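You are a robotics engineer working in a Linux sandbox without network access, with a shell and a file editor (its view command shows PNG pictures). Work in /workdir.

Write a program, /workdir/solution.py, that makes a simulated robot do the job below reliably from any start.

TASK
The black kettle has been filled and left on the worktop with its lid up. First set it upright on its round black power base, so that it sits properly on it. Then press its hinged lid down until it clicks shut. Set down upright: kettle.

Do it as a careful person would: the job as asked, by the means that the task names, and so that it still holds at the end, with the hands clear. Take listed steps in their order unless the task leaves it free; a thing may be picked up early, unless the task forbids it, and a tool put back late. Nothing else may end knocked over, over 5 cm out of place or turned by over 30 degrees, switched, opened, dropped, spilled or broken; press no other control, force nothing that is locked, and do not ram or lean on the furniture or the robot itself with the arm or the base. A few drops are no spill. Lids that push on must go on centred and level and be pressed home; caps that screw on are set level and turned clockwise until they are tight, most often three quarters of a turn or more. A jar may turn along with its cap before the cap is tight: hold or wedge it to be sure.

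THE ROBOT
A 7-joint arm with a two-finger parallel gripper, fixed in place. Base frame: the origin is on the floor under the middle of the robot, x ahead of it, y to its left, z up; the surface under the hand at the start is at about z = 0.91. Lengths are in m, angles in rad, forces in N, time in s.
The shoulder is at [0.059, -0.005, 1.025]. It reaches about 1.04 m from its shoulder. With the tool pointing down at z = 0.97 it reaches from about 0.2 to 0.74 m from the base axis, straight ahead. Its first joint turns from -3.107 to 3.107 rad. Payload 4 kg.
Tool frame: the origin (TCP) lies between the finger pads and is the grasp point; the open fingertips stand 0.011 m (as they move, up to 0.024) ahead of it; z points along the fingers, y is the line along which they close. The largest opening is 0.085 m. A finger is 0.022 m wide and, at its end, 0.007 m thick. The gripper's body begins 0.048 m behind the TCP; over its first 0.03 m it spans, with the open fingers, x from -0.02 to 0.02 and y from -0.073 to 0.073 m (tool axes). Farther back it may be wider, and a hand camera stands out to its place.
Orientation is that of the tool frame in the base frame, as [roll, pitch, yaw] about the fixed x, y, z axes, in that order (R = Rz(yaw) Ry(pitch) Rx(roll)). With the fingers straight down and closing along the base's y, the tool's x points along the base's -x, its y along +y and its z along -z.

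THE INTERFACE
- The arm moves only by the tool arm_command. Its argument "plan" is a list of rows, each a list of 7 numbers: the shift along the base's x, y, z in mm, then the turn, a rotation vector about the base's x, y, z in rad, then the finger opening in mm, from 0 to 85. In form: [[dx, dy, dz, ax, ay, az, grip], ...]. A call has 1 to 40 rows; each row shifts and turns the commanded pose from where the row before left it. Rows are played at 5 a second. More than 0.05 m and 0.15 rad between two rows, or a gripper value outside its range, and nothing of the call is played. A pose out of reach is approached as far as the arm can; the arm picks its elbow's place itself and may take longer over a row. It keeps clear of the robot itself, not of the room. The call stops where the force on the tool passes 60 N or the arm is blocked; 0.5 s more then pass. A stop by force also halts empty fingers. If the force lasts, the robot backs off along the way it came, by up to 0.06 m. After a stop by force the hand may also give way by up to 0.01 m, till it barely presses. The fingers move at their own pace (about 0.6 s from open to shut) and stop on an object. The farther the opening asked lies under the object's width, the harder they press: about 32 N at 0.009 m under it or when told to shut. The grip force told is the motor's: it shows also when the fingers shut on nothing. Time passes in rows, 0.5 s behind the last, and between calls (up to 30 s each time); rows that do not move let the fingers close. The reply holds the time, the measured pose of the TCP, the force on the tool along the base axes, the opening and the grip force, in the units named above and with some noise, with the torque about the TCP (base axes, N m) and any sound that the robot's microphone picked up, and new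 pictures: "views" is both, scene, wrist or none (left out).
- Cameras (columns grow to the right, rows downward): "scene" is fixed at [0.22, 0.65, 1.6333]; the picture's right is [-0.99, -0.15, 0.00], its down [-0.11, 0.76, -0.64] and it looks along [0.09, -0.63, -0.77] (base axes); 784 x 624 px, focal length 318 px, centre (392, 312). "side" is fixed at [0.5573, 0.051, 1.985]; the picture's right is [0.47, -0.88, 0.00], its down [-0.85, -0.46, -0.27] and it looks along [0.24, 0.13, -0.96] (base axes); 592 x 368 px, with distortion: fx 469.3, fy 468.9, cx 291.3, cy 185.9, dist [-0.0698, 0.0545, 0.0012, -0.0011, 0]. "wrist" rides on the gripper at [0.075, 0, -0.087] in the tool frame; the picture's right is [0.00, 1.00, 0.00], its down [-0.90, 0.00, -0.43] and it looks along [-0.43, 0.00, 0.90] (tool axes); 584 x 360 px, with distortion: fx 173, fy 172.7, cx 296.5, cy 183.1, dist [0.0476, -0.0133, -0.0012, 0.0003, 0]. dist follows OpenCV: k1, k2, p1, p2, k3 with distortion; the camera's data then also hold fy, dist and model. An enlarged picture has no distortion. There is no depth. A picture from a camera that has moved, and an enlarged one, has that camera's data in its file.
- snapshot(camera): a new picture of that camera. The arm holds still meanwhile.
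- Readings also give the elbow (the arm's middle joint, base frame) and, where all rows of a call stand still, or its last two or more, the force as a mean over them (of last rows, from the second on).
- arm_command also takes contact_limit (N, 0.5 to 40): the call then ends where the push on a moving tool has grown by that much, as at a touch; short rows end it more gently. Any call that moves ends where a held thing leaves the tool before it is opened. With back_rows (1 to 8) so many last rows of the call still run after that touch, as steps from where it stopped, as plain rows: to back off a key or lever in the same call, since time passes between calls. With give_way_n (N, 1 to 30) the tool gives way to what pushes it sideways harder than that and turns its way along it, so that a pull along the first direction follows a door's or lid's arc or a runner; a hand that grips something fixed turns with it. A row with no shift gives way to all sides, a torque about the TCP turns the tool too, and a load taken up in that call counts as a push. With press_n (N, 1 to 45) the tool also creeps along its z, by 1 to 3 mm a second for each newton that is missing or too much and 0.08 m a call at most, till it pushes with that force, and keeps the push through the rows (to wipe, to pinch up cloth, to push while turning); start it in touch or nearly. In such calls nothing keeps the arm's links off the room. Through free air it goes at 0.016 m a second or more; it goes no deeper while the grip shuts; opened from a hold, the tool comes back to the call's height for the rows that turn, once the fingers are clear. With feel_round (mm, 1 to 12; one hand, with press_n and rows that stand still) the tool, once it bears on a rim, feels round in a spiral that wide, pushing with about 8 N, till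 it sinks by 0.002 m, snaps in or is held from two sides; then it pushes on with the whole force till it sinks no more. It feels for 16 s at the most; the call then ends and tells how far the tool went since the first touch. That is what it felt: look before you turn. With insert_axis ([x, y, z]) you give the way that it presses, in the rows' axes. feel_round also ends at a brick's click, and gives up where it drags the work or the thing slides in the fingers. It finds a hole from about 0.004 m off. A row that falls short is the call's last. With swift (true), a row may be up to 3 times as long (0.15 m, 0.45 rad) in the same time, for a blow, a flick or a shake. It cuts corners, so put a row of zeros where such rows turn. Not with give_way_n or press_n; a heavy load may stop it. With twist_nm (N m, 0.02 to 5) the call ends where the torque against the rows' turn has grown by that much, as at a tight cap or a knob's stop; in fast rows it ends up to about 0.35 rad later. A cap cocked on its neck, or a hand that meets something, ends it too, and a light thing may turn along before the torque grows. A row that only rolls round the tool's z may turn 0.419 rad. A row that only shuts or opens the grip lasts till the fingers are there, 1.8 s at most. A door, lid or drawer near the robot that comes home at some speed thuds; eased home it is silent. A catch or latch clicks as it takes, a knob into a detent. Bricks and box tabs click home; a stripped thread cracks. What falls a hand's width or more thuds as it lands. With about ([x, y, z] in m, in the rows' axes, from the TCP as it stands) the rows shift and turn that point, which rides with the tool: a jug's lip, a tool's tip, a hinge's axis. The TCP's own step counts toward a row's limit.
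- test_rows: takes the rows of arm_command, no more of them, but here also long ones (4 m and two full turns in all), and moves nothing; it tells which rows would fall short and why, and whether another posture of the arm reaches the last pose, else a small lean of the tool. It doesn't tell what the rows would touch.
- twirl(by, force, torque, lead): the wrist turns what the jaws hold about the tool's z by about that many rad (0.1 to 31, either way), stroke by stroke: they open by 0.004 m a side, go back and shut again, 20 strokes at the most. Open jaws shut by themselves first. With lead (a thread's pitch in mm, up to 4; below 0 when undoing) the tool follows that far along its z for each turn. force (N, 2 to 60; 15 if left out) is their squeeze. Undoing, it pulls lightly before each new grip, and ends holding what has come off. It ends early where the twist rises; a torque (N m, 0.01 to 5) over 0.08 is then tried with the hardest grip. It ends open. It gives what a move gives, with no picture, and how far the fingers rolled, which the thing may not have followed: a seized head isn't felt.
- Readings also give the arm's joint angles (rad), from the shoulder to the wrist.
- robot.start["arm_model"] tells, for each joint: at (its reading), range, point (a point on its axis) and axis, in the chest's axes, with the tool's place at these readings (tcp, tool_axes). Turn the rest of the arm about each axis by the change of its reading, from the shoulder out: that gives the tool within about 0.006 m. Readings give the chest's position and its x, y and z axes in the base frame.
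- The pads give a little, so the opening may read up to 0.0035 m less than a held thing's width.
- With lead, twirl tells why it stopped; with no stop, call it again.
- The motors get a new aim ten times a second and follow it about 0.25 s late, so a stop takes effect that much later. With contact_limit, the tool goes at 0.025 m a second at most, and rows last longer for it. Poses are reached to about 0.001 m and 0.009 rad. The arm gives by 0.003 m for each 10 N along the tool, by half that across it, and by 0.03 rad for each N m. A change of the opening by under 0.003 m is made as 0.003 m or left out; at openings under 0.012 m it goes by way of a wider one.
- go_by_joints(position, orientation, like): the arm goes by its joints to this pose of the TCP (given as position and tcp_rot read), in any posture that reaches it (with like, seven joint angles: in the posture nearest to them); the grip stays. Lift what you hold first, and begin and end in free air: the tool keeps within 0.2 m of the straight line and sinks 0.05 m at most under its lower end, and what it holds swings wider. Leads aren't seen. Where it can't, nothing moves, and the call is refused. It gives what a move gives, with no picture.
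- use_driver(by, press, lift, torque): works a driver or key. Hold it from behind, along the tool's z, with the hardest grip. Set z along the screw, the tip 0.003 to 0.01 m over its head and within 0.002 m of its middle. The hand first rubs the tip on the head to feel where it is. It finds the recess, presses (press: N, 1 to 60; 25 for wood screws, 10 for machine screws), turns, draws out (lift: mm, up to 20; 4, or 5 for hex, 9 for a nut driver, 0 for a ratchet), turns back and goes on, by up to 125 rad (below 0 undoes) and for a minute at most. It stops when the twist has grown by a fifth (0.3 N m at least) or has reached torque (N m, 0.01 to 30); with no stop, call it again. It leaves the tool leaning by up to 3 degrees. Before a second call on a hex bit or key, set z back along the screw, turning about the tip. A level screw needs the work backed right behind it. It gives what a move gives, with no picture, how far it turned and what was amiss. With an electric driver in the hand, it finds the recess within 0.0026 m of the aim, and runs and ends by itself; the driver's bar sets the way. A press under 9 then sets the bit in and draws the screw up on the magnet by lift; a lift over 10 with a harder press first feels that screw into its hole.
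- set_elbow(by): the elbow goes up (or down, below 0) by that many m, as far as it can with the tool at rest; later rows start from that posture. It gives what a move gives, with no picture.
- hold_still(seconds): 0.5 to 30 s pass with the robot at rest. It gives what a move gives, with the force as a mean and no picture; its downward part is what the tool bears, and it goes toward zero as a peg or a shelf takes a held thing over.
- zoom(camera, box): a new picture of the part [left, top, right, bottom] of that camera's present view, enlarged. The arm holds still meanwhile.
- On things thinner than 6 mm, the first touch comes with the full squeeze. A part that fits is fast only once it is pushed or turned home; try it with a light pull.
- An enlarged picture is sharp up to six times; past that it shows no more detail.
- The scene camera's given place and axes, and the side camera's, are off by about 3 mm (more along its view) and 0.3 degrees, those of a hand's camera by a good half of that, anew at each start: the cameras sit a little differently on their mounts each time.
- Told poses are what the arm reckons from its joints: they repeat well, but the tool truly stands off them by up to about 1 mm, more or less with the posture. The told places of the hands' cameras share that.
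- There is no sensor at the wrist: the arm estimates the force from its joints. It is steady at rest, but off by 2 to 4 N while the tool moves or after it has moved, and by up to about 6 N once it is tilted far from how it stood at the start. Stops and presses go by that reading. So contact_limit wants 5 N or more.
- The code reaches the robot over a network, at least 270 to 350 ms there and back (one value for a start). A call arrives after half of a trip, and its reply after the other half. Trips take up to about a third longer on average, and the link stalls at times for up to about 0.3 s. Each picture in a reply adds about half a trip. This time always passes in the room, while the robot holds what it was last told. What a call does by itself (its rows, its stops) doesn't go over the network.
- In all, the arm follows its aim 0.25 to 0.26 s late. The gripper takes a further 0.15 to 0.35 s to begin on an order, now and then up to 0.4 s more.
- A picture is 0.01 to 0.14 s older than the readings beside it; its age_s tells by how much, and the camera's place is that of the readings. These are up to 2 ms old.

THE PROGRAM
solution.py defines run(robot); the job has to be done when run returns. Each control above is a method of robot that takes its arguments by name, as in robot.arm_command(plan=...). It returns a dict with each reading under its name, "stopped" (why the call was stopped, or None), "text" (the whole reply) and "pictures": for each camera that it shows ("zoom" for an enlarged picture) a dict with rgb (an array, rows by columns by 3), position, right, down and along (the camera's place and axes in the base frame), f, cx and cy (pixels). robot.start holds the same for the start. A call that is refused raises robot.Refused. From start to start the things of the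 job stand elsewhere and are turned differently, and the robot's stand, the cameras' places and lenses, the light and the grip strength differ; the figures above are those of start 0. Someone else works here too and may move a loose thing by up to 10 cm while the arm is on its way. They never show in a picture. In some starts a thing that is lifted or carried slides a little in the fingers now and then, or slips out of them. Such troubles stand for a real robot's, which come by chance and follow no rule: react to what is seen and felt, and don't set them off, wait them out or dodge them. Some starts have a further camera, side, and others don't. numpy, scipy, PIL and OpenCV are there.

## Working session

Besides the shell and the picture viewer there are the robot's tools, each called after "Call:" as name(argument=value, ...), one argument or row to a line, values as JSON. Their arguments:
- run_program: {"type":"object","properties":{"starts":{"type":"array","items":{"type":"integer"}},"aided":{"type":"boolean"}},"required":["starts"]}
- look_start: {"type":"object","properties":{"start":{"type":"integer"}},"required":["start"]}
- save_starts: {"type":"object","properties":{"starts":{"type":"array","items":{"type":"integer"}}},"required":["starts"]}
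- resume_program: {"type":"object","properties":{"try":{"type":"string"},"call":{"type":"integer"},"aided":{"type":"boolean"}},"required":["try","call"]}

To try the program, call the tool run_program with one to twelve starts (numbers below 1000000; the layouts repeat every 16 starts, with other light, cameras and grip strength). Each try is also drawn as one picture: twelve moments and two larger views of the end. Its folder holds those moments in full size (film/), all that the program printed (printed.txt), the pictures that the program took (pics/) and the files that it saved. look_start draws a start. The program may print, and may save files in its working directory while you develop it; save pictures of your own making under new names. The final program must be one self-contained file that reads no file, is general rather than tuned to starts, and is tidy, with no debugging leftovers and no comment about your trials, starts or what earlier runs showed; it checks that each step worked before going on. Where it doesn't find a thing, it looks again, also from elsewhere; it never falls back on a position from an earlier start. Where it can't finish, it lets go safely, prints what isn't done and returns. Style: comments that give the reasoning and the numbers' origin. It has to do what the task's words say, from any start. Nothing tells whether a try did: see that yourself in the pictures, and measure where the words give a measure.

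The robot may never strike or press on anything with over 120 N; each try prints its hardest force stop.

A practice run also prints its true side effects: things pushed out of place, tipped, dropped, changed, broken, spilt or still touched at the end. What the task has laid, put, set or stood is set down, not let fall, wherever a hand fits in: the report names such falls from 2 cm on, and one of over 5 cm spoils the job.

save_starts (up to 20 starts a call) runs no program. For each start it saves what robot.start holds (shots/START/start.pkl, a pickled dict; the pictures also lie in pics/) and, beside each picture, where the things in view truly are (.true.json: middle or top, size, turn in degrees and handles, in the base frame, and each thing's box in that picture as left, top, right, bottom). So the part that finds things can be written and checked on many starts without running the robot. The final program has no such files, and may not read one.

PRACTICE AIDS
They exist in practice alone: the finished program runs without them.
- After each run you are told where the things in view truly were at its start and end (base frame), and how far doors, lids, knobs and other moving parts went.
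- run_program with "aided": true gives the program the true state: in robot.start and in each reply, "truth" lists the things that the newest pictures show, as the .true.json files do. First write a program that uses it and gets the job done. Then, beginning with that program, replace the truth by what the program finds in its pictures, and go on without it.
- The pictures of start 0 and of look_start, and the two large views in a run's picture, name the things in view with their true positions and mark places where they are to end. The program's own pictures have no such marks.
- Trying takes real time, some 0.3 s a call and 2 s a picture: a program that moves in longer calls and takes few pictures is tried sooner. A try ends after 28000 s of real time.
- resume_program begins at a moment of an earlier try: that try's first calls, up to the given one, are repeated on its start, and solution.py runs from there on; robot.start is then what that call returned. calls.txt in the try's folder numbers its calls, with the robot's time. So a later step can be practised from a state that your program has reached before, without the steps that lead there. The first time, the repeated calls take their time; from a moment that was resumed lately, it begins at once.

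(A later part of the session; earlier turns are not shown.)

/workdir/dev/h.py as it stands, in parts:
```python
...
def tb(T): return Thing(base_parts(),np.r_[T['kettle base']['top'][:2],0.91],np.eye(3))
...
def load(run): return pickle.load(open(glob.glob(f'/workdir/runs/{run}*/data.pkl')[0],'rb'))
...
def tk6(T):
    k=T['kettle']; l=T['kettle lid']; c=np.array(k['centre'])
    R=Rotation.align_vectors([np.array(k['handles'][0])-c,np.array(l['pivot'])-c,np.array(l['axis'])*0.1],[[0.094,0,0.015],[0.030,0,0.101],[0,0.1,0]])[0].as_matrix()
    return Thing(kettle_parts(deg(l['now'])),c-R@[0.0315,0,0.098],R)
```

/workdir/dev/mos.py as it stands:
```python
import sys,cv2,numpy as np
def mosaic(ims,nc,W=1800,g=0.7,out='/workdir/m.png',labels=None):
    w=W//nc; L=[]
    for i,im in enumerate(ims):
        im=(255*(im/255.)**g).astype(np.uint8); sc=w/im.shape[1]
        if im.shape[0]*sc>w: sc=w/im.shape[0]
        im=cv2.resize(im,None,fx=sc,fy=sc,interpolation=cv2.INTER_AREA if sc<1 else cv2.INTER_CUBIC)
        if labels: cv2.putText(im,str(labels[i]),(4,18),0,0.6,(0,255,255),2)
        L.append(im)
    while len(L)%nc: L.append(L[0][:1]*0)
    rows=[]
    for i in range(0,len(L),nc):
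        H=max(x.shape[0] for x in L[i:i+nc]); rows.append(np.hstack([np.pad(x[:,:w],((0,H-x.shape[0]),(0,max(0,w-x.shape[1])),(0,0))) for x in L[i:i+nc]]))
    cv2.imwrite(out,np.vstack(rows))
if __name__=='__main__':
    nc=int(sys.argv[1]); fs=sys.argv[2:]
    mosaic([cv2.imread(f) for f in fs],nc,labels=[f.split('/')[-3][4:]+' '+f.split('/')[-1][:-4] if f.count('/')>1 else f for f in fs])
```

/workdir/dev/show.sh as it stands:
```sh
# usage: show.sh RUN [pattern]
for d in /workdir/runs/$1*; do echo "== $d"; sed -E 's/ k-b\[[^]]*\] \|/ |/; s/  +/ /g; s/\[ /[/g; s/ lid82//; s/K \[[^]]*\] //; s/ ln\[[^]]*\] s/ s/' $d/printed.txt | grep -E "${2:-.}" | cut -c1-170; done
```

View /workdir/m.png

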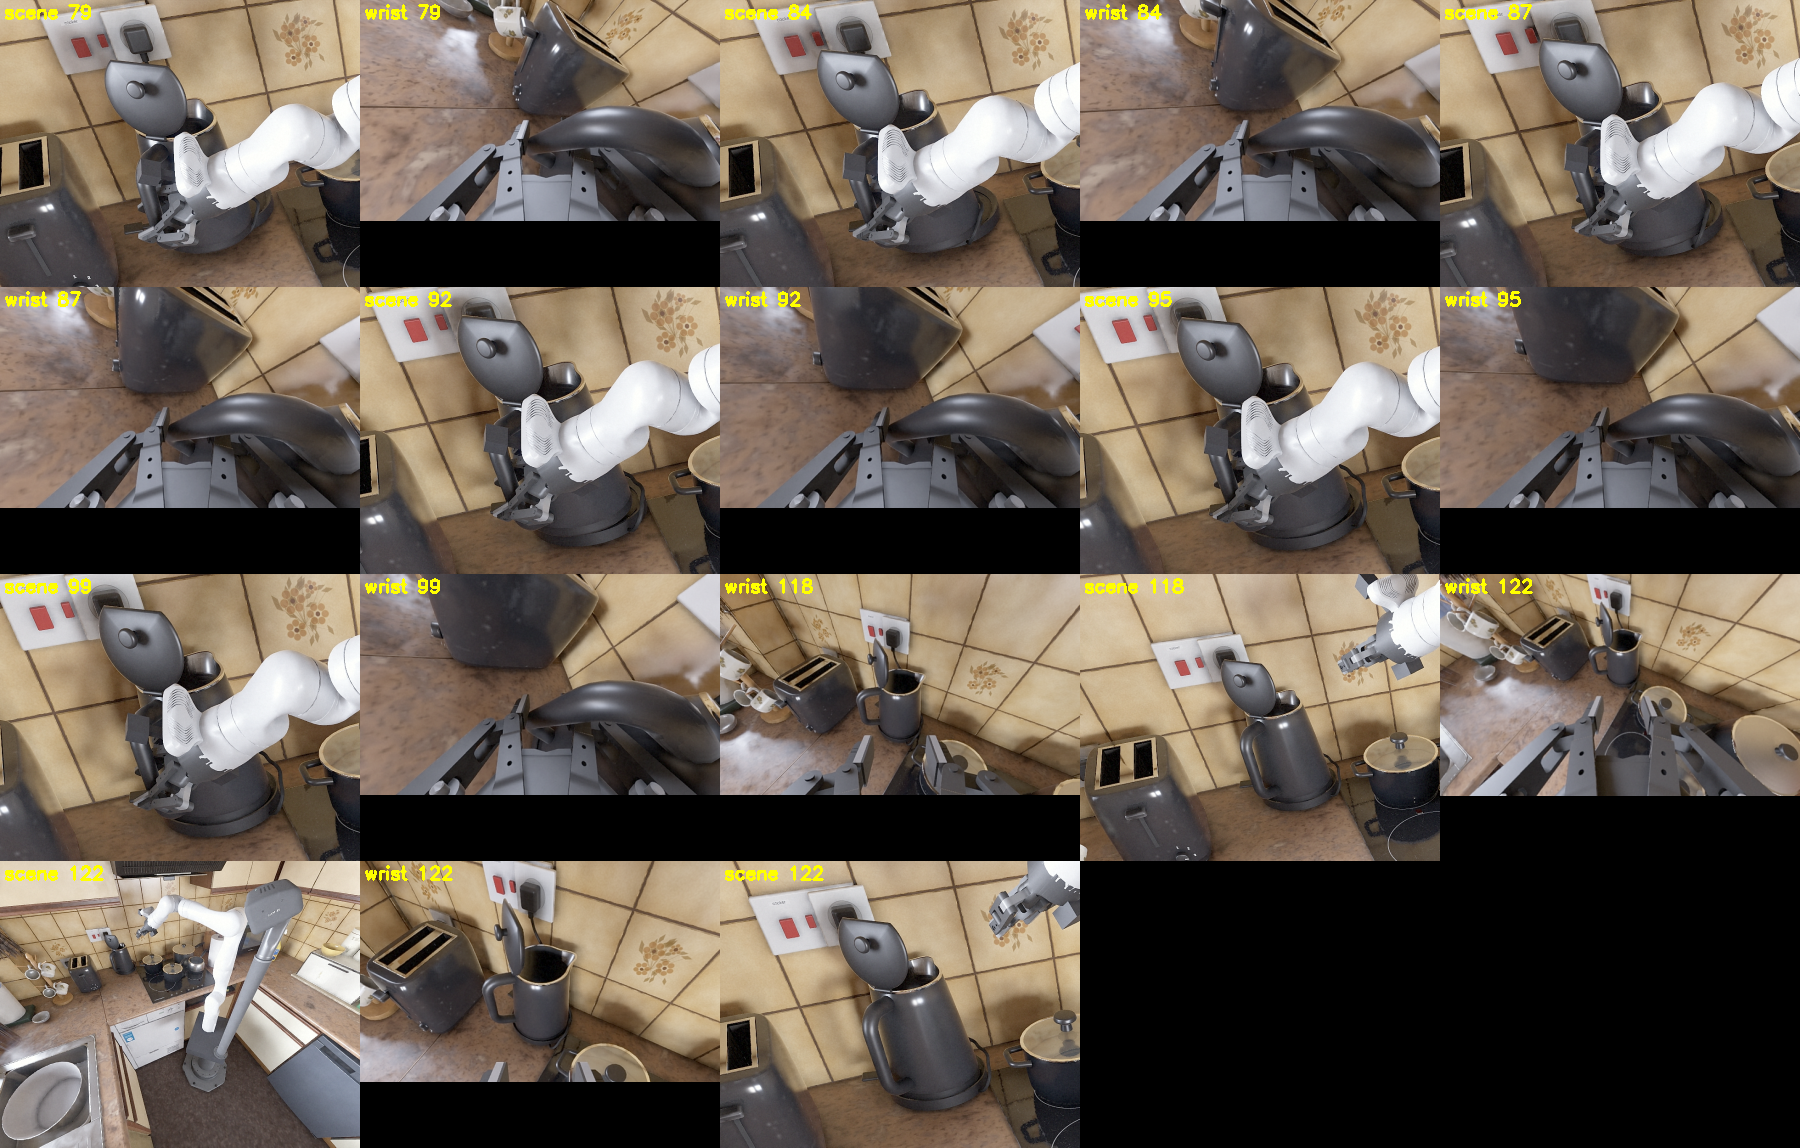

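```bash
cd /workdir; sed -n 48,66p runs/023_start13/calls.txt | cut -c1-160; cat solution.py | head -30
cat > solution.py <<'E'
import numpy as np
def run(robot):
    def show(tag):
        r=robot.snapshot(camera='scene'); T={t['name']:t for t in r['truth']}
        print(tag,r['position'],r['force'],r['finger_gap'],T['kettle']['centre'],T['kettle']['yaw'],T['kettle']['foot_top_z'],T['kettle base']['top'],T['kettle base']['yaw'],T.get('kettle cord',{}).get('centre'))
    show('start')
    for i in range(4):
        r=robot.arm_command(plan=[[-0.4,2.75,0,0,0,0,39]]*4+[[0,0,0,0,0,0,39]]*2); print(r['stopped'])
        show('drag')
    robot.arm_command(plan=[[0,0,0,0,0,0,49]]*6)
    show('open')
E
```

```text
48 92.0 s zoom
49 92.5 s zoom
50 95.1 s arm_command
51 95.5 s zoom
52 96.0 s zoom
53 99.0 s arm_command
54 99.3 s zoom
55 99.7 s zoom
56 102.4 s arm_command
57 105.9 s arm_command
58 108.0 s arm_command
59 111.4 s arm_command
60 114.6 s arm_command
61 118.4 s go_by_joints
62 118.7 s zoom
63 119.2 s zoom
64 122.0 s go_by_joints
65 122.3 s snapshot
66 122.8 s snapshot
def run(robot):
    for cam in ('scene','side','wrist'):
        for t in robot.snapshot(camera=cam).get('truth') or []:
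            if t['name'] in ('kettle cord','kettle base'): print(cam,t)
```

Call:
resume_program(
  try="023_start13",
  call=56,
  aided=true,
)

```text
start 13: the program crashed; ended at 101 s after 1 calls; force stops 0; side effects: kettle base cord was pushed out of place; kettle is still touched; picture: runs/027_start13/film.png
truly, at the start (base frame, m): kettle middle [0.68, 0.1, 1.008], turned 157.0 degrees; kettle base top [0.887, -0.221, 0.927], turned 52.0 degrees; kettle lid middle [0.659, 0.108, 1.166], turned to 81.9 degrees (shut 0.0, open 82.0); hob power key middle [0.367, -0.063, 0.916], slid to -0.0 (shut 0.0, open 0.002); hob minus key middle [0.339, -0.091, 0.916], slid to -0.0 (shut 0.0, open 0.002); hob plus key middle [0.31, -0.12, 0.916], slid to -0.0 (shut 0.0, open 0.002); hob one zone key middle [0.268, -0.162, 0.916], slid to -0.0 (shut 0.0, open 0.002); pan lid middle [0.438, -0.269, 1.021], turned -135.0 degrees; hob two zone key middle [0.24, -0.19, 0.916], slid to -0.0 (shut 0.0, open 0.002); hob three zone key middle [0.211, -0.218, 0.916], slid to -0.0 (shut 0.0, open 0.002); saucepan middle [0.422, -0.322, 0.967], turned -107.0 degrees; dryer dial middle [0.371, -0.043, 0.762], turned to 0.0 degrees (shut 0.0, open 300.0); hob four zone key middle [0.183, -0.247, 0.916], slid to -0.0 (shut 0.0, open 0.002); kettle switch middle [0.695, 0.198, 0.932], turned to -0.0 degrees (shut 0.0, open 14.0); pan lid middle [0.643, -0.325, 1.031], turned -135.0 degrees
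truly, at the end (base frame, m): kettle middle [0.883, -0.213, 1.025], turned 93.0 degrees; kettle base top [0.891, -0.249, 0.927], turned 82.0 degrees; kettle lid middle [0.879, -0.186, 1.183], turned to 81.8 degrees (shut 0.0, open 82.0); kettle switch middle [0.979, -0.185, 0.949], turned to 0.0 degrees (shut 0.0, open 14.0); kettle cord middle [0.872, -0.282, 1.021]; kettle base middle [0.891, -0.249, 0.921], turned 82.0 degrees; toaster lever middle [1.016, 0.038, 1.037], slid to -0.0 (shut 0.0, open 0.076); toaster middle [1.037, 0.016, 1.005], turned -135.0 degrees; toaster browning dial middle [0.927, 0.084, 0.948], turned to 100.0 degrees (shut 0.0, open 250.0); kettle plug middle [0.981, -0.254, 1.2], turned -135.0 degrees; cooker isolator switch middle [1.047, -0.198, 1.195], turned to 16.0 degrees (shut 0.0, open 16.0); pan lid middle [0.643, -0.325, 1.031], turned -135.0 degrees; stew pan middle [0.643, -0.325, 0.964], turned -135.0 degrees; toaster plug middle [1.23, -0.021, 1.03], turned -135.0 degrees; coffee cup middle [1.047, 0.221, 1.018], turned 82.0 degrees; coffee cup middle [1.048, 0.218, 1.159], turned 89.0 degrees
truly, parts that move: kettle lid turns from 0 (shut) to 82 (open) degrees: 81.9 at the start, 81.8 to 82 on the way, 81.8 at the end; hob power key slides from 0 (shut) to 2 (open) mm: -0 at the start, -0 to -0 on the way, -0 at the end; hob minus key slides from 0 (shut) to 2 (open) mm: -0 at the start, -0 to -0 on the way, -0 at the end; hob plus key slides from 0 (shut) to 2 (open) mm: -0 at the start, -0 to -0 on the way, -0 at the end; hob one zone key slides from 0 (shut) to 2 (open) mm: -0 at the start, -0 to -0 on the way, -0 at the end; hob two zone key slides from 0 (shut) to 2 (open) mm: -0 at the start, -0 to -0 on the way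, -0 at the end; hob three zone key slides from 0 (shut) to 2 (open) mm: -0 at the start, -0 to -0 on the way, -0 at the end; dryer dial turns from 0 (shut) to 300 (open) degrees: 0 at the start, 0 to 0 on the way, 0 at the end
Traceback (most recent call last):
  File "solution.py", line 6, in run
    show('start')
    ~~~~^^^^^^^^^
  File "solution.py", line 5, in show
    print(tag,r['position'],r['force'],r['finger_gap'],T['kettle']['centre'],T['kettle']['yaw'],T['kettle']['foot_top_z'],T['kettle base']['top'],T['kettle base']['yaw'],T.get('kettle cord',{}).get('centre'))
              ~^^^^^^^^^^^^
KeyError: 'position'
```

```bash
cd /workdir; cat > solution.py <<'E'
import numpy as np
def run(robot):
    def show(tag,r):
        T={t['name']:t for c in ('scene','wrist') for t in robot.snapshot(camera=c)['truth']}
        print(tag,r['position'],r['force'],r['finger_gap'],T['kettle']['centre'],T['kettle']['yaw'],T['kettle']['foot_top_z'],T['kettle base']['top'],T['kettle base']['yaw'],T.get('kettle cord',{}).get('centre'))
    show('start',robot.start)
    for i in range(4):
        r=robot.arm_command(plan=[[-0.4,2.75,0,0,0,0,39]]*4+[[0,0,0,0,0,0,39]]*2); print(r['stopped'])
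        show('drag',r)
    r=robot.arm_command(plan=[[0,0,0,0,0,0,49]]*6)
    show('open',r)
E
```

```text
(no output)
```

Call:
resume_program(
  try="023_start13",
  call=56,
  aided=true,
)

```text
start 13: the program crashed; ended at 101 s after 2 calls; force stops 0; side effects: kettle base cord was pushed out of place; kettle is still touched; picture: runs/028_start13/film.png
truly, at the start (base frame, m): kettle middle [0.68, 0.1, 1.008], turned 157.0 degrees; kettle base top [0.887, -0.221, 0.927], turned 52.0 degrees; kettle lid middle [0.659, 0.108, 1.166], turned to 81.9 degrees (shut 0.0, open 82.0); hob power key middle [0.367, -0.063, 0.916], slid to -0.0 (shut 0.0, open 0.002); hob minus key middle [0.339, -0.091, 0.916], slid to -0.0 (shut 0.0, open 0.002); hob plus key middle [0.31, -0.12, 0.916], slid to -0.0 (shut 0.0, open 0.002); hob one zone key middle [0.268, -0.162, 0.916], slid to -0.0 (shut 0.0, open 0.002); pan lid middle [0.438, -0.269, 1.021], turned -135.0 degrees; hob two zone key middle [0.24, -0.19, 0.916], slid to -0.0 (shut 0.0, open 0.002); hob three zone key middle [0.211, -0.218, 0.916], slid to -0.0 (shut 0.0, open 0.002); saucepan middle [0.422, -0.322, 0.967], turned -107.0 degrees; dryer dial middle [0.371, -0.043, 0.762], turned to 0.0 degrees (shut 0.0, open 300.0); hob four zone key middle [0.183, -0.247, 0.916], slid to -0.0 (shut 0.0, open 0.002); kettle switch middle [0.695, 0.198, 0.932], turned to -0.0 degrees (shut 0.0, open 14.0); pan lid middle [0.643, -0.325, 1.031], turned -135.0 degrees
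truly, at the end (base frame, m): kettle middle [0.883, -0.213, 1.025], turned 93.0 degrees; kettle lid middle [0.879, -0.186, 1.183], turned to 81.8 degrees (shut 0.0, open 82.0); kettle switch middle [0.978, -0.185, 0.949], turned to 0.0 degrees (shut 0.0, open 14.0); kettle cord middle [0.872, -0.282, 1.021]; kettle base middle [0.891, -0.249, 0.921], turned 82.0 degrees; toaster lever middle [1.016, 0.038, 1.037], slid to -0.0 (shut 0.0, open 0.076); toaster middle [1.037, 0.016, 1.005], turned -135.0 degrees; toaster browning dial middle [0.927, 0.084, 0.948], turned to 100.0 degrees (shut 0.0, open 250.0); kettle plug middle [0.981, -0.254, 1.2], turned -135.0 degrees; cooker isolator switch middle [1.047, -0.198, 1.195], turned to 16.0 degrees (shut 0.0, open 16.0); pan lid middle [0.643, -0.325, 1.031], turned -135.0 degrees; stew pan middle [0.643, -0.325, 0.964], turned -135.0 degrees; toaster plug middle [1.23, -0.021, 1.03], turned -135.0 degrees; coffee cup middle [1.047, 0.221, 1.018], turned 82.0 degrees; coffee cup middle [1.048, 0.218, 1.159], turned 89.0 degrees; dryer water tank middle [0.671, 0.095, 0.762], slid to 0.0 (shut 0.0, open 0.26)
truly, parts that move: kettle lid turns from 0 (shut) to 82 (open) degrees: 81.9 at the start, 81.8 to 81.9 on the way, 81.8 at the end; hob power key slides from 0 (shut) to 2 (open) mm: -0 at the start, -0 to -0 on the way, -0 at the end; hob minus key slides from 0 (shut) to 2 (open) mm: -0 at the start, -0 to -0 on the way, -0 at the end; hob plus key slides from 0 (shut) to 2 (open) mm: -0 at the start, -0 to -0 on the way, -0 at the end; hob one zone key slides from 0 (shut) to 2 (open) mm: -0 at the start, -0 to -0 on the way, -0 at the end; hob two zone key slides from 0 (shut) to 2 (open) mm: -0 at the start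, -0 to -0 on the way, -0 at the end; hob three zone key slides from 0 (shut) to 2 (open) mm: -0 at the start, -0 to -0 on the way, -0 at the end; dryer dial turns from 0 (shut) to 300 (open) degrees: 0 at the start, 0 to 0 on the way, 0 at the end
Traceback (most recent call last):
  File "solution.py", line 6, in run
    show('start',robot.start)
    ~~~~^^^^^^^^^^^^^^^^^^^^^
  File "solution.py", line 5, in show
    print(tag,r['position'],r['force'],r['finger_gap'],T['kettle']['centre'],T['kettle']['yaw'],T['kettle']['foot_top_z'],T['kettle base']['top'],T['kettle base']['yaw'],T.get('kettle cord',{}).get('centre'))
                                                                                                                          ~~~~~~~~~~~~~~~~^^^^^^^
KeyError: 'top'
```

```bash
cd /workdir; sed -i "s/T\['kettle base'\]\['top'\],T\['kettle base'\]\['yaw'\]/T.get('kettle base',{}).get('centre'),T.get('kettle base',{}).get('yaw')/" solution.py
```

```text
(no output)
```

Call:
resume_program(
  try="023_start13",
  call=56,
  aided=true,
)

```text
start 13: the program ran to its end; ended at 118 s after 17 calls; force stops 0; side effects: kettle base was pushed out of place; kettle is still touched; picture: runs/029_start13/film.png
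truly, at the start (base frame, m): kettle middle [0.68, 0.1, 1.008], turned 157.0 degrees; kettle base top [0.887, -0.221, 0.927], turned 52.0 degrees; kettle lid middle [0.659, 0.108, 1.166], turned to 81.9 degrees (shut 0.0, open 82.0); hob power key middle [0.367, -0.063, 0.916], slid to -0.0 (shut 0.0, open 0.002); hob minus key middle [0.339, -0.091, 0.916], slid to -0.0 (shut 0.0, open 0.002); hob plus key middle [0.31, -0.12, 0.916], slid to -0.0 (shut 0.0, open 0.002); hob one zone key middle [0.268, -0.162, 0.916], slid to -0.0 (shut 0.0, open 0.002); pan lid middle [0.438, -0.269, 1.021], turned -135.0 degrees; hob two zone key middle [0.24, -0.19, 0.916], slid to -0.0 (shut 0.0, open 0.002); hob three zone key middle [0.211, -0.218, 0.916], slid to -0.0 (shut 0.0, open 0.002); saucepan middle [0.422, -0.322, 0.967], turned -107.0 degrees; dryer dial middle [0.371, -0.043, 0.762], turned to 0.0 degrees (shut 0.0, open 300.0); hob four zone key middle [0.183, -0.247, 0.916], slid to -0.0 (shut 0.0, open 0.002); kettle switch middle [0.695, 0.198, 0.932], turned to -0.0 degrees (shut 0.0, open 14.0); pan lid middle [0.643, -0.325, 1.031], turned -135.0 degrees
truly, at the end (base frame, m): kettle middle [0.884, -0.174, 1.024], turned 96.0 degrees; kettle lid middle [0.882, -0.153, 1.182], turned to 81.8 degrees (shut 0.0, open 82.0); kettle switch middle [0.978, -0.14, 0.948], turned to 0.0 degrees (shut 0.0, open 14.0); kettle base middle [0.89, -0.21, 0.922], turned 89.0 degrees; kettle cord middle [0.869, -0.256, 1.014]; toaster lever middle [1.016, 0.038, 1.037], slid to -0.0 (shut 0.0, open 0.076); toaster middle [1.037, 0.016, 1.005], turned -135.0 degrees; toaster browning dial middle [0.927, 0.084, 0.948], turned to 100.0 degrees (shut 0.0, open 250.0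); kettle plug middle [0.981, -0.254, 1.2], turned -135.0 degrees; cooker isolator switch middle [1.047, -0.198, 1.195], turned to 16.0 degrees (shut 0.0, open 16.0); pan lid middle [0.643, -0.325, 1.031], turned -135.0 degrees; coffee cup middle [1.047, 0.221, 1.018], turned 82.0 degrees; stew pan middle [0.643, -0.325, 0.964], turned -135.0 degrees; toaster plug middle [1.23, -0.021, 1.03], turned -135.0 degrees; coffee cup middle [1.048, 0.218, 1.159], turned 89.0 degrees; mug tree middle [1.091, 0.227, 1.085], turned -135.0 degrees
truly, parts that move: kettle lid turns from 0 (shut) to 82 (open) degrees: 81.9 at the start, 81.8 to 81.9 on the way, 81.8 at the end; hob power key slides from 0 (shut) to 2 (open) mm: -0 at the start, -0 to -0 on the way, -0 at the end; hob minus key slides from 0 (shut) to 2 (open) mm: -0 at the start, -0 to -0 on the way, -0 at the end; hob plus key slides from 0 (shut) to 2 (open) mm: -0 at the start, -0 to -0 on the way, -0 at the end; hob one zone key slides from 0 (shut) to 2 (open) mm: -0 at the start, -0 to -0 on the way, -0 at the end; hob two zone key slides from 0 (shut) to 2 (open) mm: -0 at the start, -0 to -0 on the way, -0 at the end; hob three zone key slides from 0 (shut) to 2 (open) mm: -0 at the start, -0 to -0 on the way, -0 at the end; dryer dial turns from 0 (shut) to 300 (open) degrees: 0 at the start, 0 to 0 on the way, 0 at the end
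start [0.8834, -0.1186, 1.0235] [-0.8, 5.3, -8.9] 0.0461 [0.883, -0.213, 1.025] 93.0 [0.923, 1.127] [0.891, -0.249, 0.922] 82.0 [0.872, -0.282, 1.021]
None
drag [0.8808, -0.1114, 1.0227] [-0.3, -1.4, -10.4] 0.0451 [0.882, -0.205, 1.026] 95.0 [0.921, 1.13] [0.891, -0.246, 0.922] 83.0 [0.87, -0.277, 1.02]
None
drag [0.8798, -0.099, 1.0233] [-0.4, -0.4, -11.4] 0.0449 [0.882, -0.193, 1.026] 95.0 [0.922, 1.13] [0.891, -0.234, 0.922] 85.0 [0.869, -0.27, 1.018]
None
drag [0.8778, -0.087, 1.023] [0.1, -0.1, -10.4] 0.0439 [0.882, -0.181, 1.026] 96.0 [0.921, 1.131] [0.891, -0.223, 0.921] 88.0 [0.868, -0.262, 1.016]
None
drag [0.8765, -0.0759, 1.0228] [-1.6, -0.3, -9.2] 0.0437 [0.881, -0.17, 1.026] 96.0 [0.921, 1.131] [0.89, -0.212, 0.921] 89.0 [0.867, -0.255, 1.015]
open [0.8779, -0.0803, 1.03] [-0.5, -1.0, -2.5] 0.0499 [0.884, -0.174, 1.024] 96.0 [0.926, 1.122] [0.89, -0.21, 0.922] 89.0 [0.869, -0.256, 1.014]
```

```bash
cd /workdir; for r in 021_start13 022_start13 024_start13 025_start14 026_start13; do echo == $r; ls runs/$r; head -c 900 runs/$r/printed.txt; head -3 runs/$r/calls.txt | cut -c1-150;  tail -2 runs/$r/calls.txt | cut -c1-150; done; cd dev; python3 - <<'E'
from h import *
for run in ['019_start13','019_start14','019_start2','020_start13','020_start14','020_start2']:
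    D=load(run); Ts=[d['truth'] for d in D if 'kettle base' in d['truth']]
    print(run,[(T['kettle base']['top'][:2],T['kettle base']['yaw']) for T in (Ts[0],Ts[-1])], Ts[-1]['kettle']['centre'],Ts[-1]['kettle lid']['now'])
E
```

```text
== 021_start13
calls.txt
film
film.png
pics
printed.txt
solution.py
start [ 851.  -55. 1046.] [136.5 -44.8  65.1] [ -0.   4. -16.] [ 1.   0.4 -0.5] [-0.18, 0.68, 0.04, 1.38, -1.35, 0.38, 2.14] [0.32, -0.05, 1.35] 
up 20 [ 852.  -55. 1049.] [138.2 -44.5  63.9] [ -2.   2. -15.] [ 1.1  0.3 -0.4] [-0.15, 0.68, 0.1, 1.35, -1.27, 0.42, 2.03] [0.32, -0.04, 1.35] 
out 10 [ 862.  -55. 1033.] [139.1 -43.5  63.2] [ -1.   3. -14.] [ 0.8 -0.  -0.4] [-0.14, 0.72, 0.11, 1.32, -1.24, 0.42, 2.0] [0.33, -0.04, 1.34] stopped in row 7: the arm was blocked; the command
out 10 [ 871.  -54. 1031.] [139.5 -43.5  63. ] [ -2.   5. -13.] [ 0.7  0.1 -0.5] [-0.12, 0.74, 0.13, 1.28, -1.21, 0.43, 1.95] [0.34, -0.04, 1.34] 
out 10 [ 881.  -54. 1031.] [139.5 -43.5  62.9] [ -2.   2. -14.] [ 1.1  0.2 -0.1] [-0.11, 0.76, 0.16, 1.23, -1.19, 0.45, 1.9] [0.35, -0.04, 1.33] 
out 10 [ 891.  -54. 1030.] [139.4 -43.4  63. ] [ -3.   3. -13.] [ 0.8 -0.1 -0.3] [-0.1, 0.78, 0.18, 1.19, -1.17, 0.46, 11 5.4 s arm_command
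2 15.5 s go_by_joints
3 15.8 s snapshot
49 108.2 s arm_command
50 110.4 s arm_command
== 022_start13
calls.txt
film
film.png
pics
printed.txt
solution.py
start [ 739.   57. 1044.] [136.4 -44.6  65.3] [ -2.   4. -16.] [0.04, 0.44, 0.04, 1.83, -2.24, 0.24, 2.96] [0.24, 0.0, 1.41] 
elbow [ 739.   56. 1045.] [136.4 -44.5  65.4] [ -1.   2. -15.] [0.31, 0.45, 0.42, 1.84, -2.04, 0.37, 2.66] [0.24, 0.05, 1.4] 
elbow [ 740.   56. 1045.] [136.3 -44.5  65.4] [ -1.   2. -15.] [0.31, 0.45, 0.42, 1.84, -2.04, 0.38, 2.66] [0.24, 0.05, 1.4] 
elbow [ 740.   56. 1045.] [136.3 -44.5  65.4] [ -1.   2. -15.] [0.31, 0.45, 0.42, 1.84, -2.04, 0.38, 2.66] [0.24, 0.05, 1.4] 
time: 74.1
position: [0.7395, 0.0559, 1.045]
tcp_rot: [2.379, -0.777, 1.141]
force: [-1.0, 2.2, -15.0]
ft_torque: [1.0, 0.33, -0.25]
finger_gap: 0.0451
grip_force: 20.6
joint angles: [0.307, 0.452, 0.424, 1.843, -2.037, 0.375, 2.665]
elbow: [0.239, 0.0511, 1.4019]
chest position: [0.0004, -0.0001, 1.0249]
chest axes: [[1.0, 0.0, -0.0004], [0.0, 1.0, 0.0], [0.0004, 0.0, 1.0]]
up 20 [ 739.   57.1 5.4 s arm_command
2 15.5 s go_by_joints
3 15.8 s snapshot
44 102.4 s arm_command
45 105.9 s arm_command
== 024_start13
calls.txt
film
film.png
pics
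printed.txt
solution.py
scene {'name': 'kettle base', 'top': [0.853, -0.224, 0.93], 'size': [0.02, 0.02], 'yaw': 93.0}
scene {'name': 'kettle cord', 'centre': [0.84, -0.246, 1.029], 'corners': [[0.972, -0.247, 1.163], [0.972, -0.246, 1.17], [0.732, -0.233, 0.945], [0.737, -0.254, 0.981]], 'top_z': 1.17}
scene {'name': 'kettle base', 'centre': [0.852, -0.224, 0.925], 'size': [0.179, 0.179, 0.023], 'yaw': 93.0, 'tilt': 2, 'foot_top_z': [0.908, 0.941]}
side {'name': 'kettle base', 'top': [0.853, -0.224, 0.93], 'size': [0.02, 0.02], 'yaw': 93.0}
side {'name': 'kettle cord', 'centre': [0.84, -0.246, 1.029], 'corners': [[0.972, -0.247, 1.163], [0.972, -0.246, 1.17], [0.732, -0.233, 0.945], [0.737, -0.254, 0.981]], 'top_z': 1.17}
side {'name': 'kettle base', 'centre': [0.852, -0.224, 0.925], 'size': [0.179, 0.179, 0.023], 'yaw': 93.0, 'tilt': 2, 'foot_top_z': [0.908, 0.941]}
wrist {'name': 'kettle base', 'top': [0.8531 1.8 s arm_command
2 11.2 s go_by_joints
3 13.8 s arm_command
32 52.9 s snapshot
33 53.3 s snapshot
== 025_start14
calls.txt
film
film.png
pics
printed.txt
solution.py
scene {'name': 'kettle base', 'top': [0.768, -0.184, 0.927], 'size': [0.02, 0.02], 'yaw': 89.0}
scene {'name': 'kettle cord', 'centre': [0.797, -0.232, 1.033], 'corners': [[0.937, -0.282, 1.163], [0.937, -0.281, 1.17], [0.669, -0.191, 0.924], [0.667, -0.192, 0.931]], 'top_z': 1.17}
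scene {'name': 'kettle base', 'centre': [0.768, -0.184, 0.921], 'size': [0.179, 0.179, 0.023], 'yaw': 89.0, 'tilt': 0, 'foot_top_z': [0.91, 0.933]}
side {'name': 'kettle base', 'top': [0.768, -0.184, 0.927], 'size': [0.02, 0.02], 'yaw': 89.0}
side {'name': 'kettle cord', 'centre': [0.797, -0.232, 1.033], 'corners': [[0.937, -0.282, 1.163], [0.937, -0.281, 1.17], [0.669, -0.191, 0.924], [0.667, -0.192, 0.931]], 'top_z': 1.17}
side {'name': 'kettle base', 'centre': [0.768, -0.184, 0.921], 'size': [0.179, 0.179, 0.023], 'yaw': 89.0, 'tilt': 0, 'foot_top_z': [0.91, 0.933]}
wrist {'name': 'kettle base', 'top': [0.71 1.8 s arm_command
2 10.8 s go_by_joints
3 12.4 s arm_command
32 50.4 s snapshot
33 50.9 s snapshot
== 026_start13
calls.txt
film
film.png
pics
printed.txt
solution.py
scene {'name': 'kettle cord', 'centre': [0.87, -0.271, 1.023], 'corners': [[0.923, -0.3, 1.065], [0.973, -0.246, 1.17], [0.782, -0.221, 0.943], [0.794, -0.262, 0.976]], 'top_z': 1.17}
side {'name': 'kettle cord', 'centre': [0.87, -0.271, 1.023], 'corners': [[0.923, -0.3, 1.065], [0.973, -0.246, 1.17], [0.782, -0.221, 0.943], [0.794, -0.262, 0.976]], 'top_z': 1.17}
wrist {'name': 'kettle cord', 'centre': [0.87, -0.271, 1.023], 'corners': [[0.923, -0.3, 1.065], [0.973, -0.246, 1.17], [0.782, -0.221, 0.943], [0.794, -0.262, 0.976]], 'top_z': 1.17}
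1 5.4 s arm_command
2 15.5 s go_by_joints
3 15.8 s snapshot
73 146.9 s snapshot
74 147.4 s snapshot
019_start13 [([0.887, -0.221], 52.0), ([0.888, -0.221], 52.0)] [0.879, -0.183, 1.029] 81.8
019_start14 [([0.823, -0.149], 58.0), ([0.823, -0.151], 60.0)] [0.808, -0.131, 1.034] 81.8
019_start2 [([0.805, -0.117], 55.0), ([0.805, -0.117], 55.0)] [0.624, 0.232, 1.008] 81.9
020_start13 [([0.887, -0.221], 52.0), ([0.895, -0.246], 76.0)] [0.88, -0.212, 1.024] -0.0
020_start14 [([0.823, -0.149], 58.0), ([0.823, -0.153], 61.0)] [0.809, -0.129, 1.024] 81.9
020_start2 [([0.805, -0.117], 55.0), ([0.838, -0.148], 73.0)] [0.828, -0.103, 1.028] 82.0
```

```bash
cd /workdir; sh dev/show.sh 020_start13 | grep -v swing | cut -c1-150 | sed -n 4,40p;  sh dev/show.sh 020_start14 | grep -v swing | cut -c1-150 | sed -n 4,22p; cd dev; python3 - <<'E'
from h import *
for run in ['020_start13','020_start14']:
    D=load(run); last=None
    for d in D:
        T=d['truth']
        if 'kettle base' in T and 'kettle lid' in T:
            s=(((tk6(T).foot-tb(T).foot)*1e3).round().tolist(),T['kettle base']['top'][:2],T['kettle base']['yaw'])
            if s!=last: print(run,int(d['time']),s)
            last=s
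E
```

```text
 20.2 kettle y157 s0.59 B s0.44 | eK[2 -2 0] ey0.2 eB[4 -1] T k-b[-178 309 0] ln[0. 0.2] by52 | F[-1 3 -1] g85.2/0
 24.5 cord 830.0 [4.74, 2.32]
 24.5 base y157 s0.59 B s0.58 | eK[2 -2 0] ey0.2 eB[2 1] T k-b[-178 309 0] ln[0. 0.2] by52 | F[-2 4 -1] g85.2/0
 24.5 route [-116.0, 152.0, 105.0] [-45.0, 81.0, 105.0] [-3.0, 38.0, 105.0] [17.0, 17.0, 105.0] [0.0, 0.0, 105.0]
 36.0 ready y157 s0.67 B s0.58 | eK[0 1 0] ey0.0 eB[2 1] T k-b[-178 309 0] ln[0. 0.2] by52 | F[0 0 -2] g47.3/0 q[-0.5 0.5 -0. 1.8 -1.1 1.2 2.5]
 51.0 match 0.0 -6.0
 51.0 hold y160 s0.71 B s0.35 | eK[1 2 -1] ey0.3 eB[-1 5] T k-b[-175 316 36] ln[0.9 1.2] by52 | F[0 0 -15] g45.1/20
 56.8 match -3.0 -3.0
 56.8 hold y133 s0.64 B s0.03 | eK[1 5 -5] ey0.8 eB[0 4] T k-b[-148 236 35] ln[-0.6 -0.5] by52 | F[1 0 -16] g45.1/20
 62.8 match -3.0 0.0
 62.8 hold y105 s0.65 B s0.00 | eK[3 1 -5] ey0.4 eB[0 4] T k-b[-121 154 36] ln[0.8 0. ] by52 | F[-2 3 -16] g45.1/21
 68.7 match -3.0 0.0
 68.7 hold y105 s0.63 B s0.54 | eK[4 1 -6] ey0.5 eB[-2 6] T k-b[-49 85 38] ln[0.6 -0. ] by52 | F[0 4 -15] g45.1/21
 73.3 match -3.0 -3.0
 73.3 hold y105 s0.62 B s0.56 | eK[3 2 -6] ey-0.1 eB[-1 7] T k-b[-9 43 37] ln[0.8 -0.3] by52 | F[1 4 -15] g45.1/21
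 76.8 match -6.0 0.0
 76.8 hold y105 s0.63 B s0.53 | eK[4 2 -5] ey0.1 eB[0 5] T k-b[10 22 25] ln[1.1 -0.6] by53 | F[-2 4 -12] g45.1/21
 STOP stopped in row 8: the arm was blocked; the commanded pose is now the measured one
 80.8 match 0.0 0.0
 80.8 hold y109 s0.60 B s0.52 | eK[3 1 -5] ey-0.1 eB[-2 7] T k-b[3 16 24] ln[1.3 0.7] by62 | F[-2 4 -11] g45.1/19
 84.4 match -3.0 0.0
 84.4 hold y111 s0.59 B s0.49 | eK[2 1 -6] ey-0.0 eB[-1 5] T k-b[-3 16 23] ln[0.1 0.5] by68 | F[-1 4 -14] g45.1/19
 87.8 match -3.0 -3.0
 87.8 hold y113 s0.61 B s0.50 | eK[3 3 -6] ey-0.0 eB[-2 4] T k-b[-4 10 21] ln[0.6 -0.6] by72 | F[0 3 -13] g45.1/18
 STOP stopped in row 8: the arm was blocked; the commanded pose is now the measured one
 91.8 lost y113 s0.61 B s0.50 | eK[-1 0 -6] ey-1.5 eB[0 6] T k-b[-1 6 17] ln[0.7 -0.6] by76 | F[-1 4 -9] g45.1/19
 STOP stopped in row 8: the force on the tool changed by as much as was asked; the commanded pos
 94.1 down y113 s0.61 B s0.50 | eK[-1 1 -6] ey-0.9 eB[0 6] T k-b[-2 5 18] ln[1.7 -0.3] by76 | F[-2 4 -7] g44.9/17
110.4 seated? y114 s0.69 B s0.51 | eK[3 1 -1] ey0.4 eB[2 0] T k-b[-2 5 16] ln[0.1 -0. ] by76 | F[-2 3 -2] g46.8/0
110.4 top 0.8
122.0 pushed y114 s0.69 B s0.51 | eK[3 1 -1] ey0.4 eB[2 0] T k-b[-2 5 16] ln[0.1 -0. ] by76 lid3 | F[2 2 -1] g0.0/26 q[-0.6 0.9 0.1 0.6 -1.3 1.1 1.3]
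 STOP stopped in row 13: the force on the tool changed by as much as was asked; the commanded po
127.1 press 2.31 -0.2
128.8 press 1.81 2.5
130.4 press 1.51 3.9
132.0 press 1.11 6.5
133.6 press 0.81 8.6
 16.5 kettle y108 s0.49 B s0.52 | eK[2 1 0] ey0.4 eB[3 1] T k-b[-103 297 0] ln[0.1 -0.1] by58 | F[1 0 -1] g85.3/0
 20.7 cord 1074.0 [-10.02, -14.3]
 20.7 base y108 s0.49 B s0.66 | eK[2 1 0] ey0.4 eB[0 0] T k-b[-103 297 0] ln[0.1 -0.1] by58 | F[0 -1 -1] g85.3/0
 20.7 route [-116.0, 152.0, 135.0] [-45.0, 81.0, 135.0] [-3.0, 38.0, 135.0] [17.0, 17.0, 135.0] [0.0, 0.0, 119.0]
 30.1 ready y108 s0.62 B s0.66 | eK[0 2 0] ey0.2 eB[0 0] T k-b[-103 297 0] ln[0.1 -0.1] by58 | F[2 0 -1] g47.3/0 q[0.2 0.4 -0.4 2.2 2.6 0.5 -2.4]
 45.3 match 3.0 -6.0
 45.3 hold y108 s0.54 B s0.63 | eK[-2 1 -5] ey-0.6 eB[0 2] T k-b[-103 296 37] ln[2.4 -0.6] by58 | F[1 1 -15] g44.1/19
 50.4 match -18.0 -24.0
 50.4 hold y108 s0.25 B s0.68 | eK[-34 -20 -11] ey-22.2 eB[5 7] T k-b[-109 214 21] ln[-0.7 -1.4] by58 | F[1 2 -15] g45.5/26
 56.8 match 15.0 0.0
 56.8 hold y158 s0.67 B s0.57 | eK[4 4 -6] ey0.2 eB[0 8] T k-b[-92 191 44] ln[0.6 -0.7] by58 | F[1 2 -16] g45.2/25
 62.1 match 3.0 0.0
 62.1 hold y137 s0.63 B s0.35 | eK[3 -1 1] ey-0.6 eB[1 0] T k-b[-45 94 38] ln[0.1 1.1] by58 | F[2 3 -15] g45.2/25
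 66.9 match 3.0 0.0
 66.9 hold y136 s0.63 B s0.54 | eK[1 -2 2] ey-0.4 eB[3 -2] T k-b[-4 40 33] ln[-0.4 0.5] by58 | F[2 0 -16] g45.2/24
 70.4 match 0.0 0.0
 70.4 hold y133 s0.63 B s0.64 | eK[0 -1 1] ey-1.0 eB[4 -3] T k-b[16 13 32] ln[-0.3 -0.3] by58 | F[1 1 -15] g45.2/24
 75.1 match 3.0 0.0
 75.1 hold y123 s0.68 B s0.66 | eK[1 -1 0] ey-0.9 eB[5 -3] T k-b[13 4 33] ln[0. 2.2] by58 | F[1 0 -15] g44.7/24
020_start13 15 ([-178.0, 309.0, 0.0], [0.887, -0.221], 52.0)
020_start13 51 ([-175.0, 315.0, 36.0], [0.887, -0.221], 52.0)
020_start13 51 ([-175.0, 316.0, 36.0], [0.887, -0.221], 52.0)
020_start13 56 ([-147.0, 237.0, 35.0], [0.887, -0.221], 52.0)
020_start13 56 ([-148.0, 236.0, 35.0], [0.887, -0.221], 52.0)
020_start13 62 ([-121.0, 154.0, 36.0], [0.887, -0.221], 52.0)
020_start13 68 ([-49.0, 85.0, 37.0], [0.887, -0.221], 52.0)
020_start13 68 ([-49.0, 85.0, 38.0], [0.887, -0.221], 52.0)
020_start13 73 ([-9.0, 45.0, 37.0], [0.887, -0.221], 52.0)
020_start13 73 ([-9.0, 43.0, 37.0], [0.887, -0.221], 52.0)
020_start13 76 ([10.0, 22.0, 25.0], [0.888, -0.222], 53.0)
020_start13 80 ([3.0, 16.0, 24.0], [0.892, -0.232], 62.0)
020_start13 84 ([-3.0, 16.0, 23.0], [0.895, -0.239], 68.0)
020_start13 87 ([-4.0, 10.0, 21.0], [0.897, -0.244], 72.0)
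020_start13 110 ([-2.0, 5.0, 16.0], [0.895, -0.246], 76.0)
020_start14 11 ([-103.0, 297.0, 0.0], [0.823, -0.149], 58.0)
020_start14 45 ([-103.0, 296.0, 37.0], [0.823, -0.149], 58.0)
020_start14 50 ([-109.0, 213.0, 21.0], [0.823, -0.149], 58.0)
020_start14 50 ([-109.0, 214.0, 21.0], [0.823, -0.149], 58.0)
020_start14 56 ([-92.0, 191.0, 44.0], [0.823, -0.149], 58.0)
020_start14 62 ([-45.0, 95.0, 38.0], [0.823, -0.149], 58.0)
020_start14 62 ([-45.0, 94.0, 38.0], [0.823, -0.149], 58.0)
020_start14 66 ([-4.0, 40.0, 33.0], [0.823, -0.149], 58.0)
020_start14 70 ([16.0, 13.0, 32.0], [0.823, -0.149], 58.0)
020_start14 75 ([13.0, 4.0, 33.0], [0.823, -0.149], 58.0)
020_start14 78 ([8.0, 1.0, 30.0], [0.823, -0.15], 59.0)
020_start14 81 ([3.0, 0.0, 29.0], [0.823, -0.152], 61.0)
020_start14 84 ([3.0, -0.0, 29.0], [0.823, -0.153], 61.0)
020_start14 109 ([5.0, -1.0, 16.0], [0.823, -0.153], 61.0)
```

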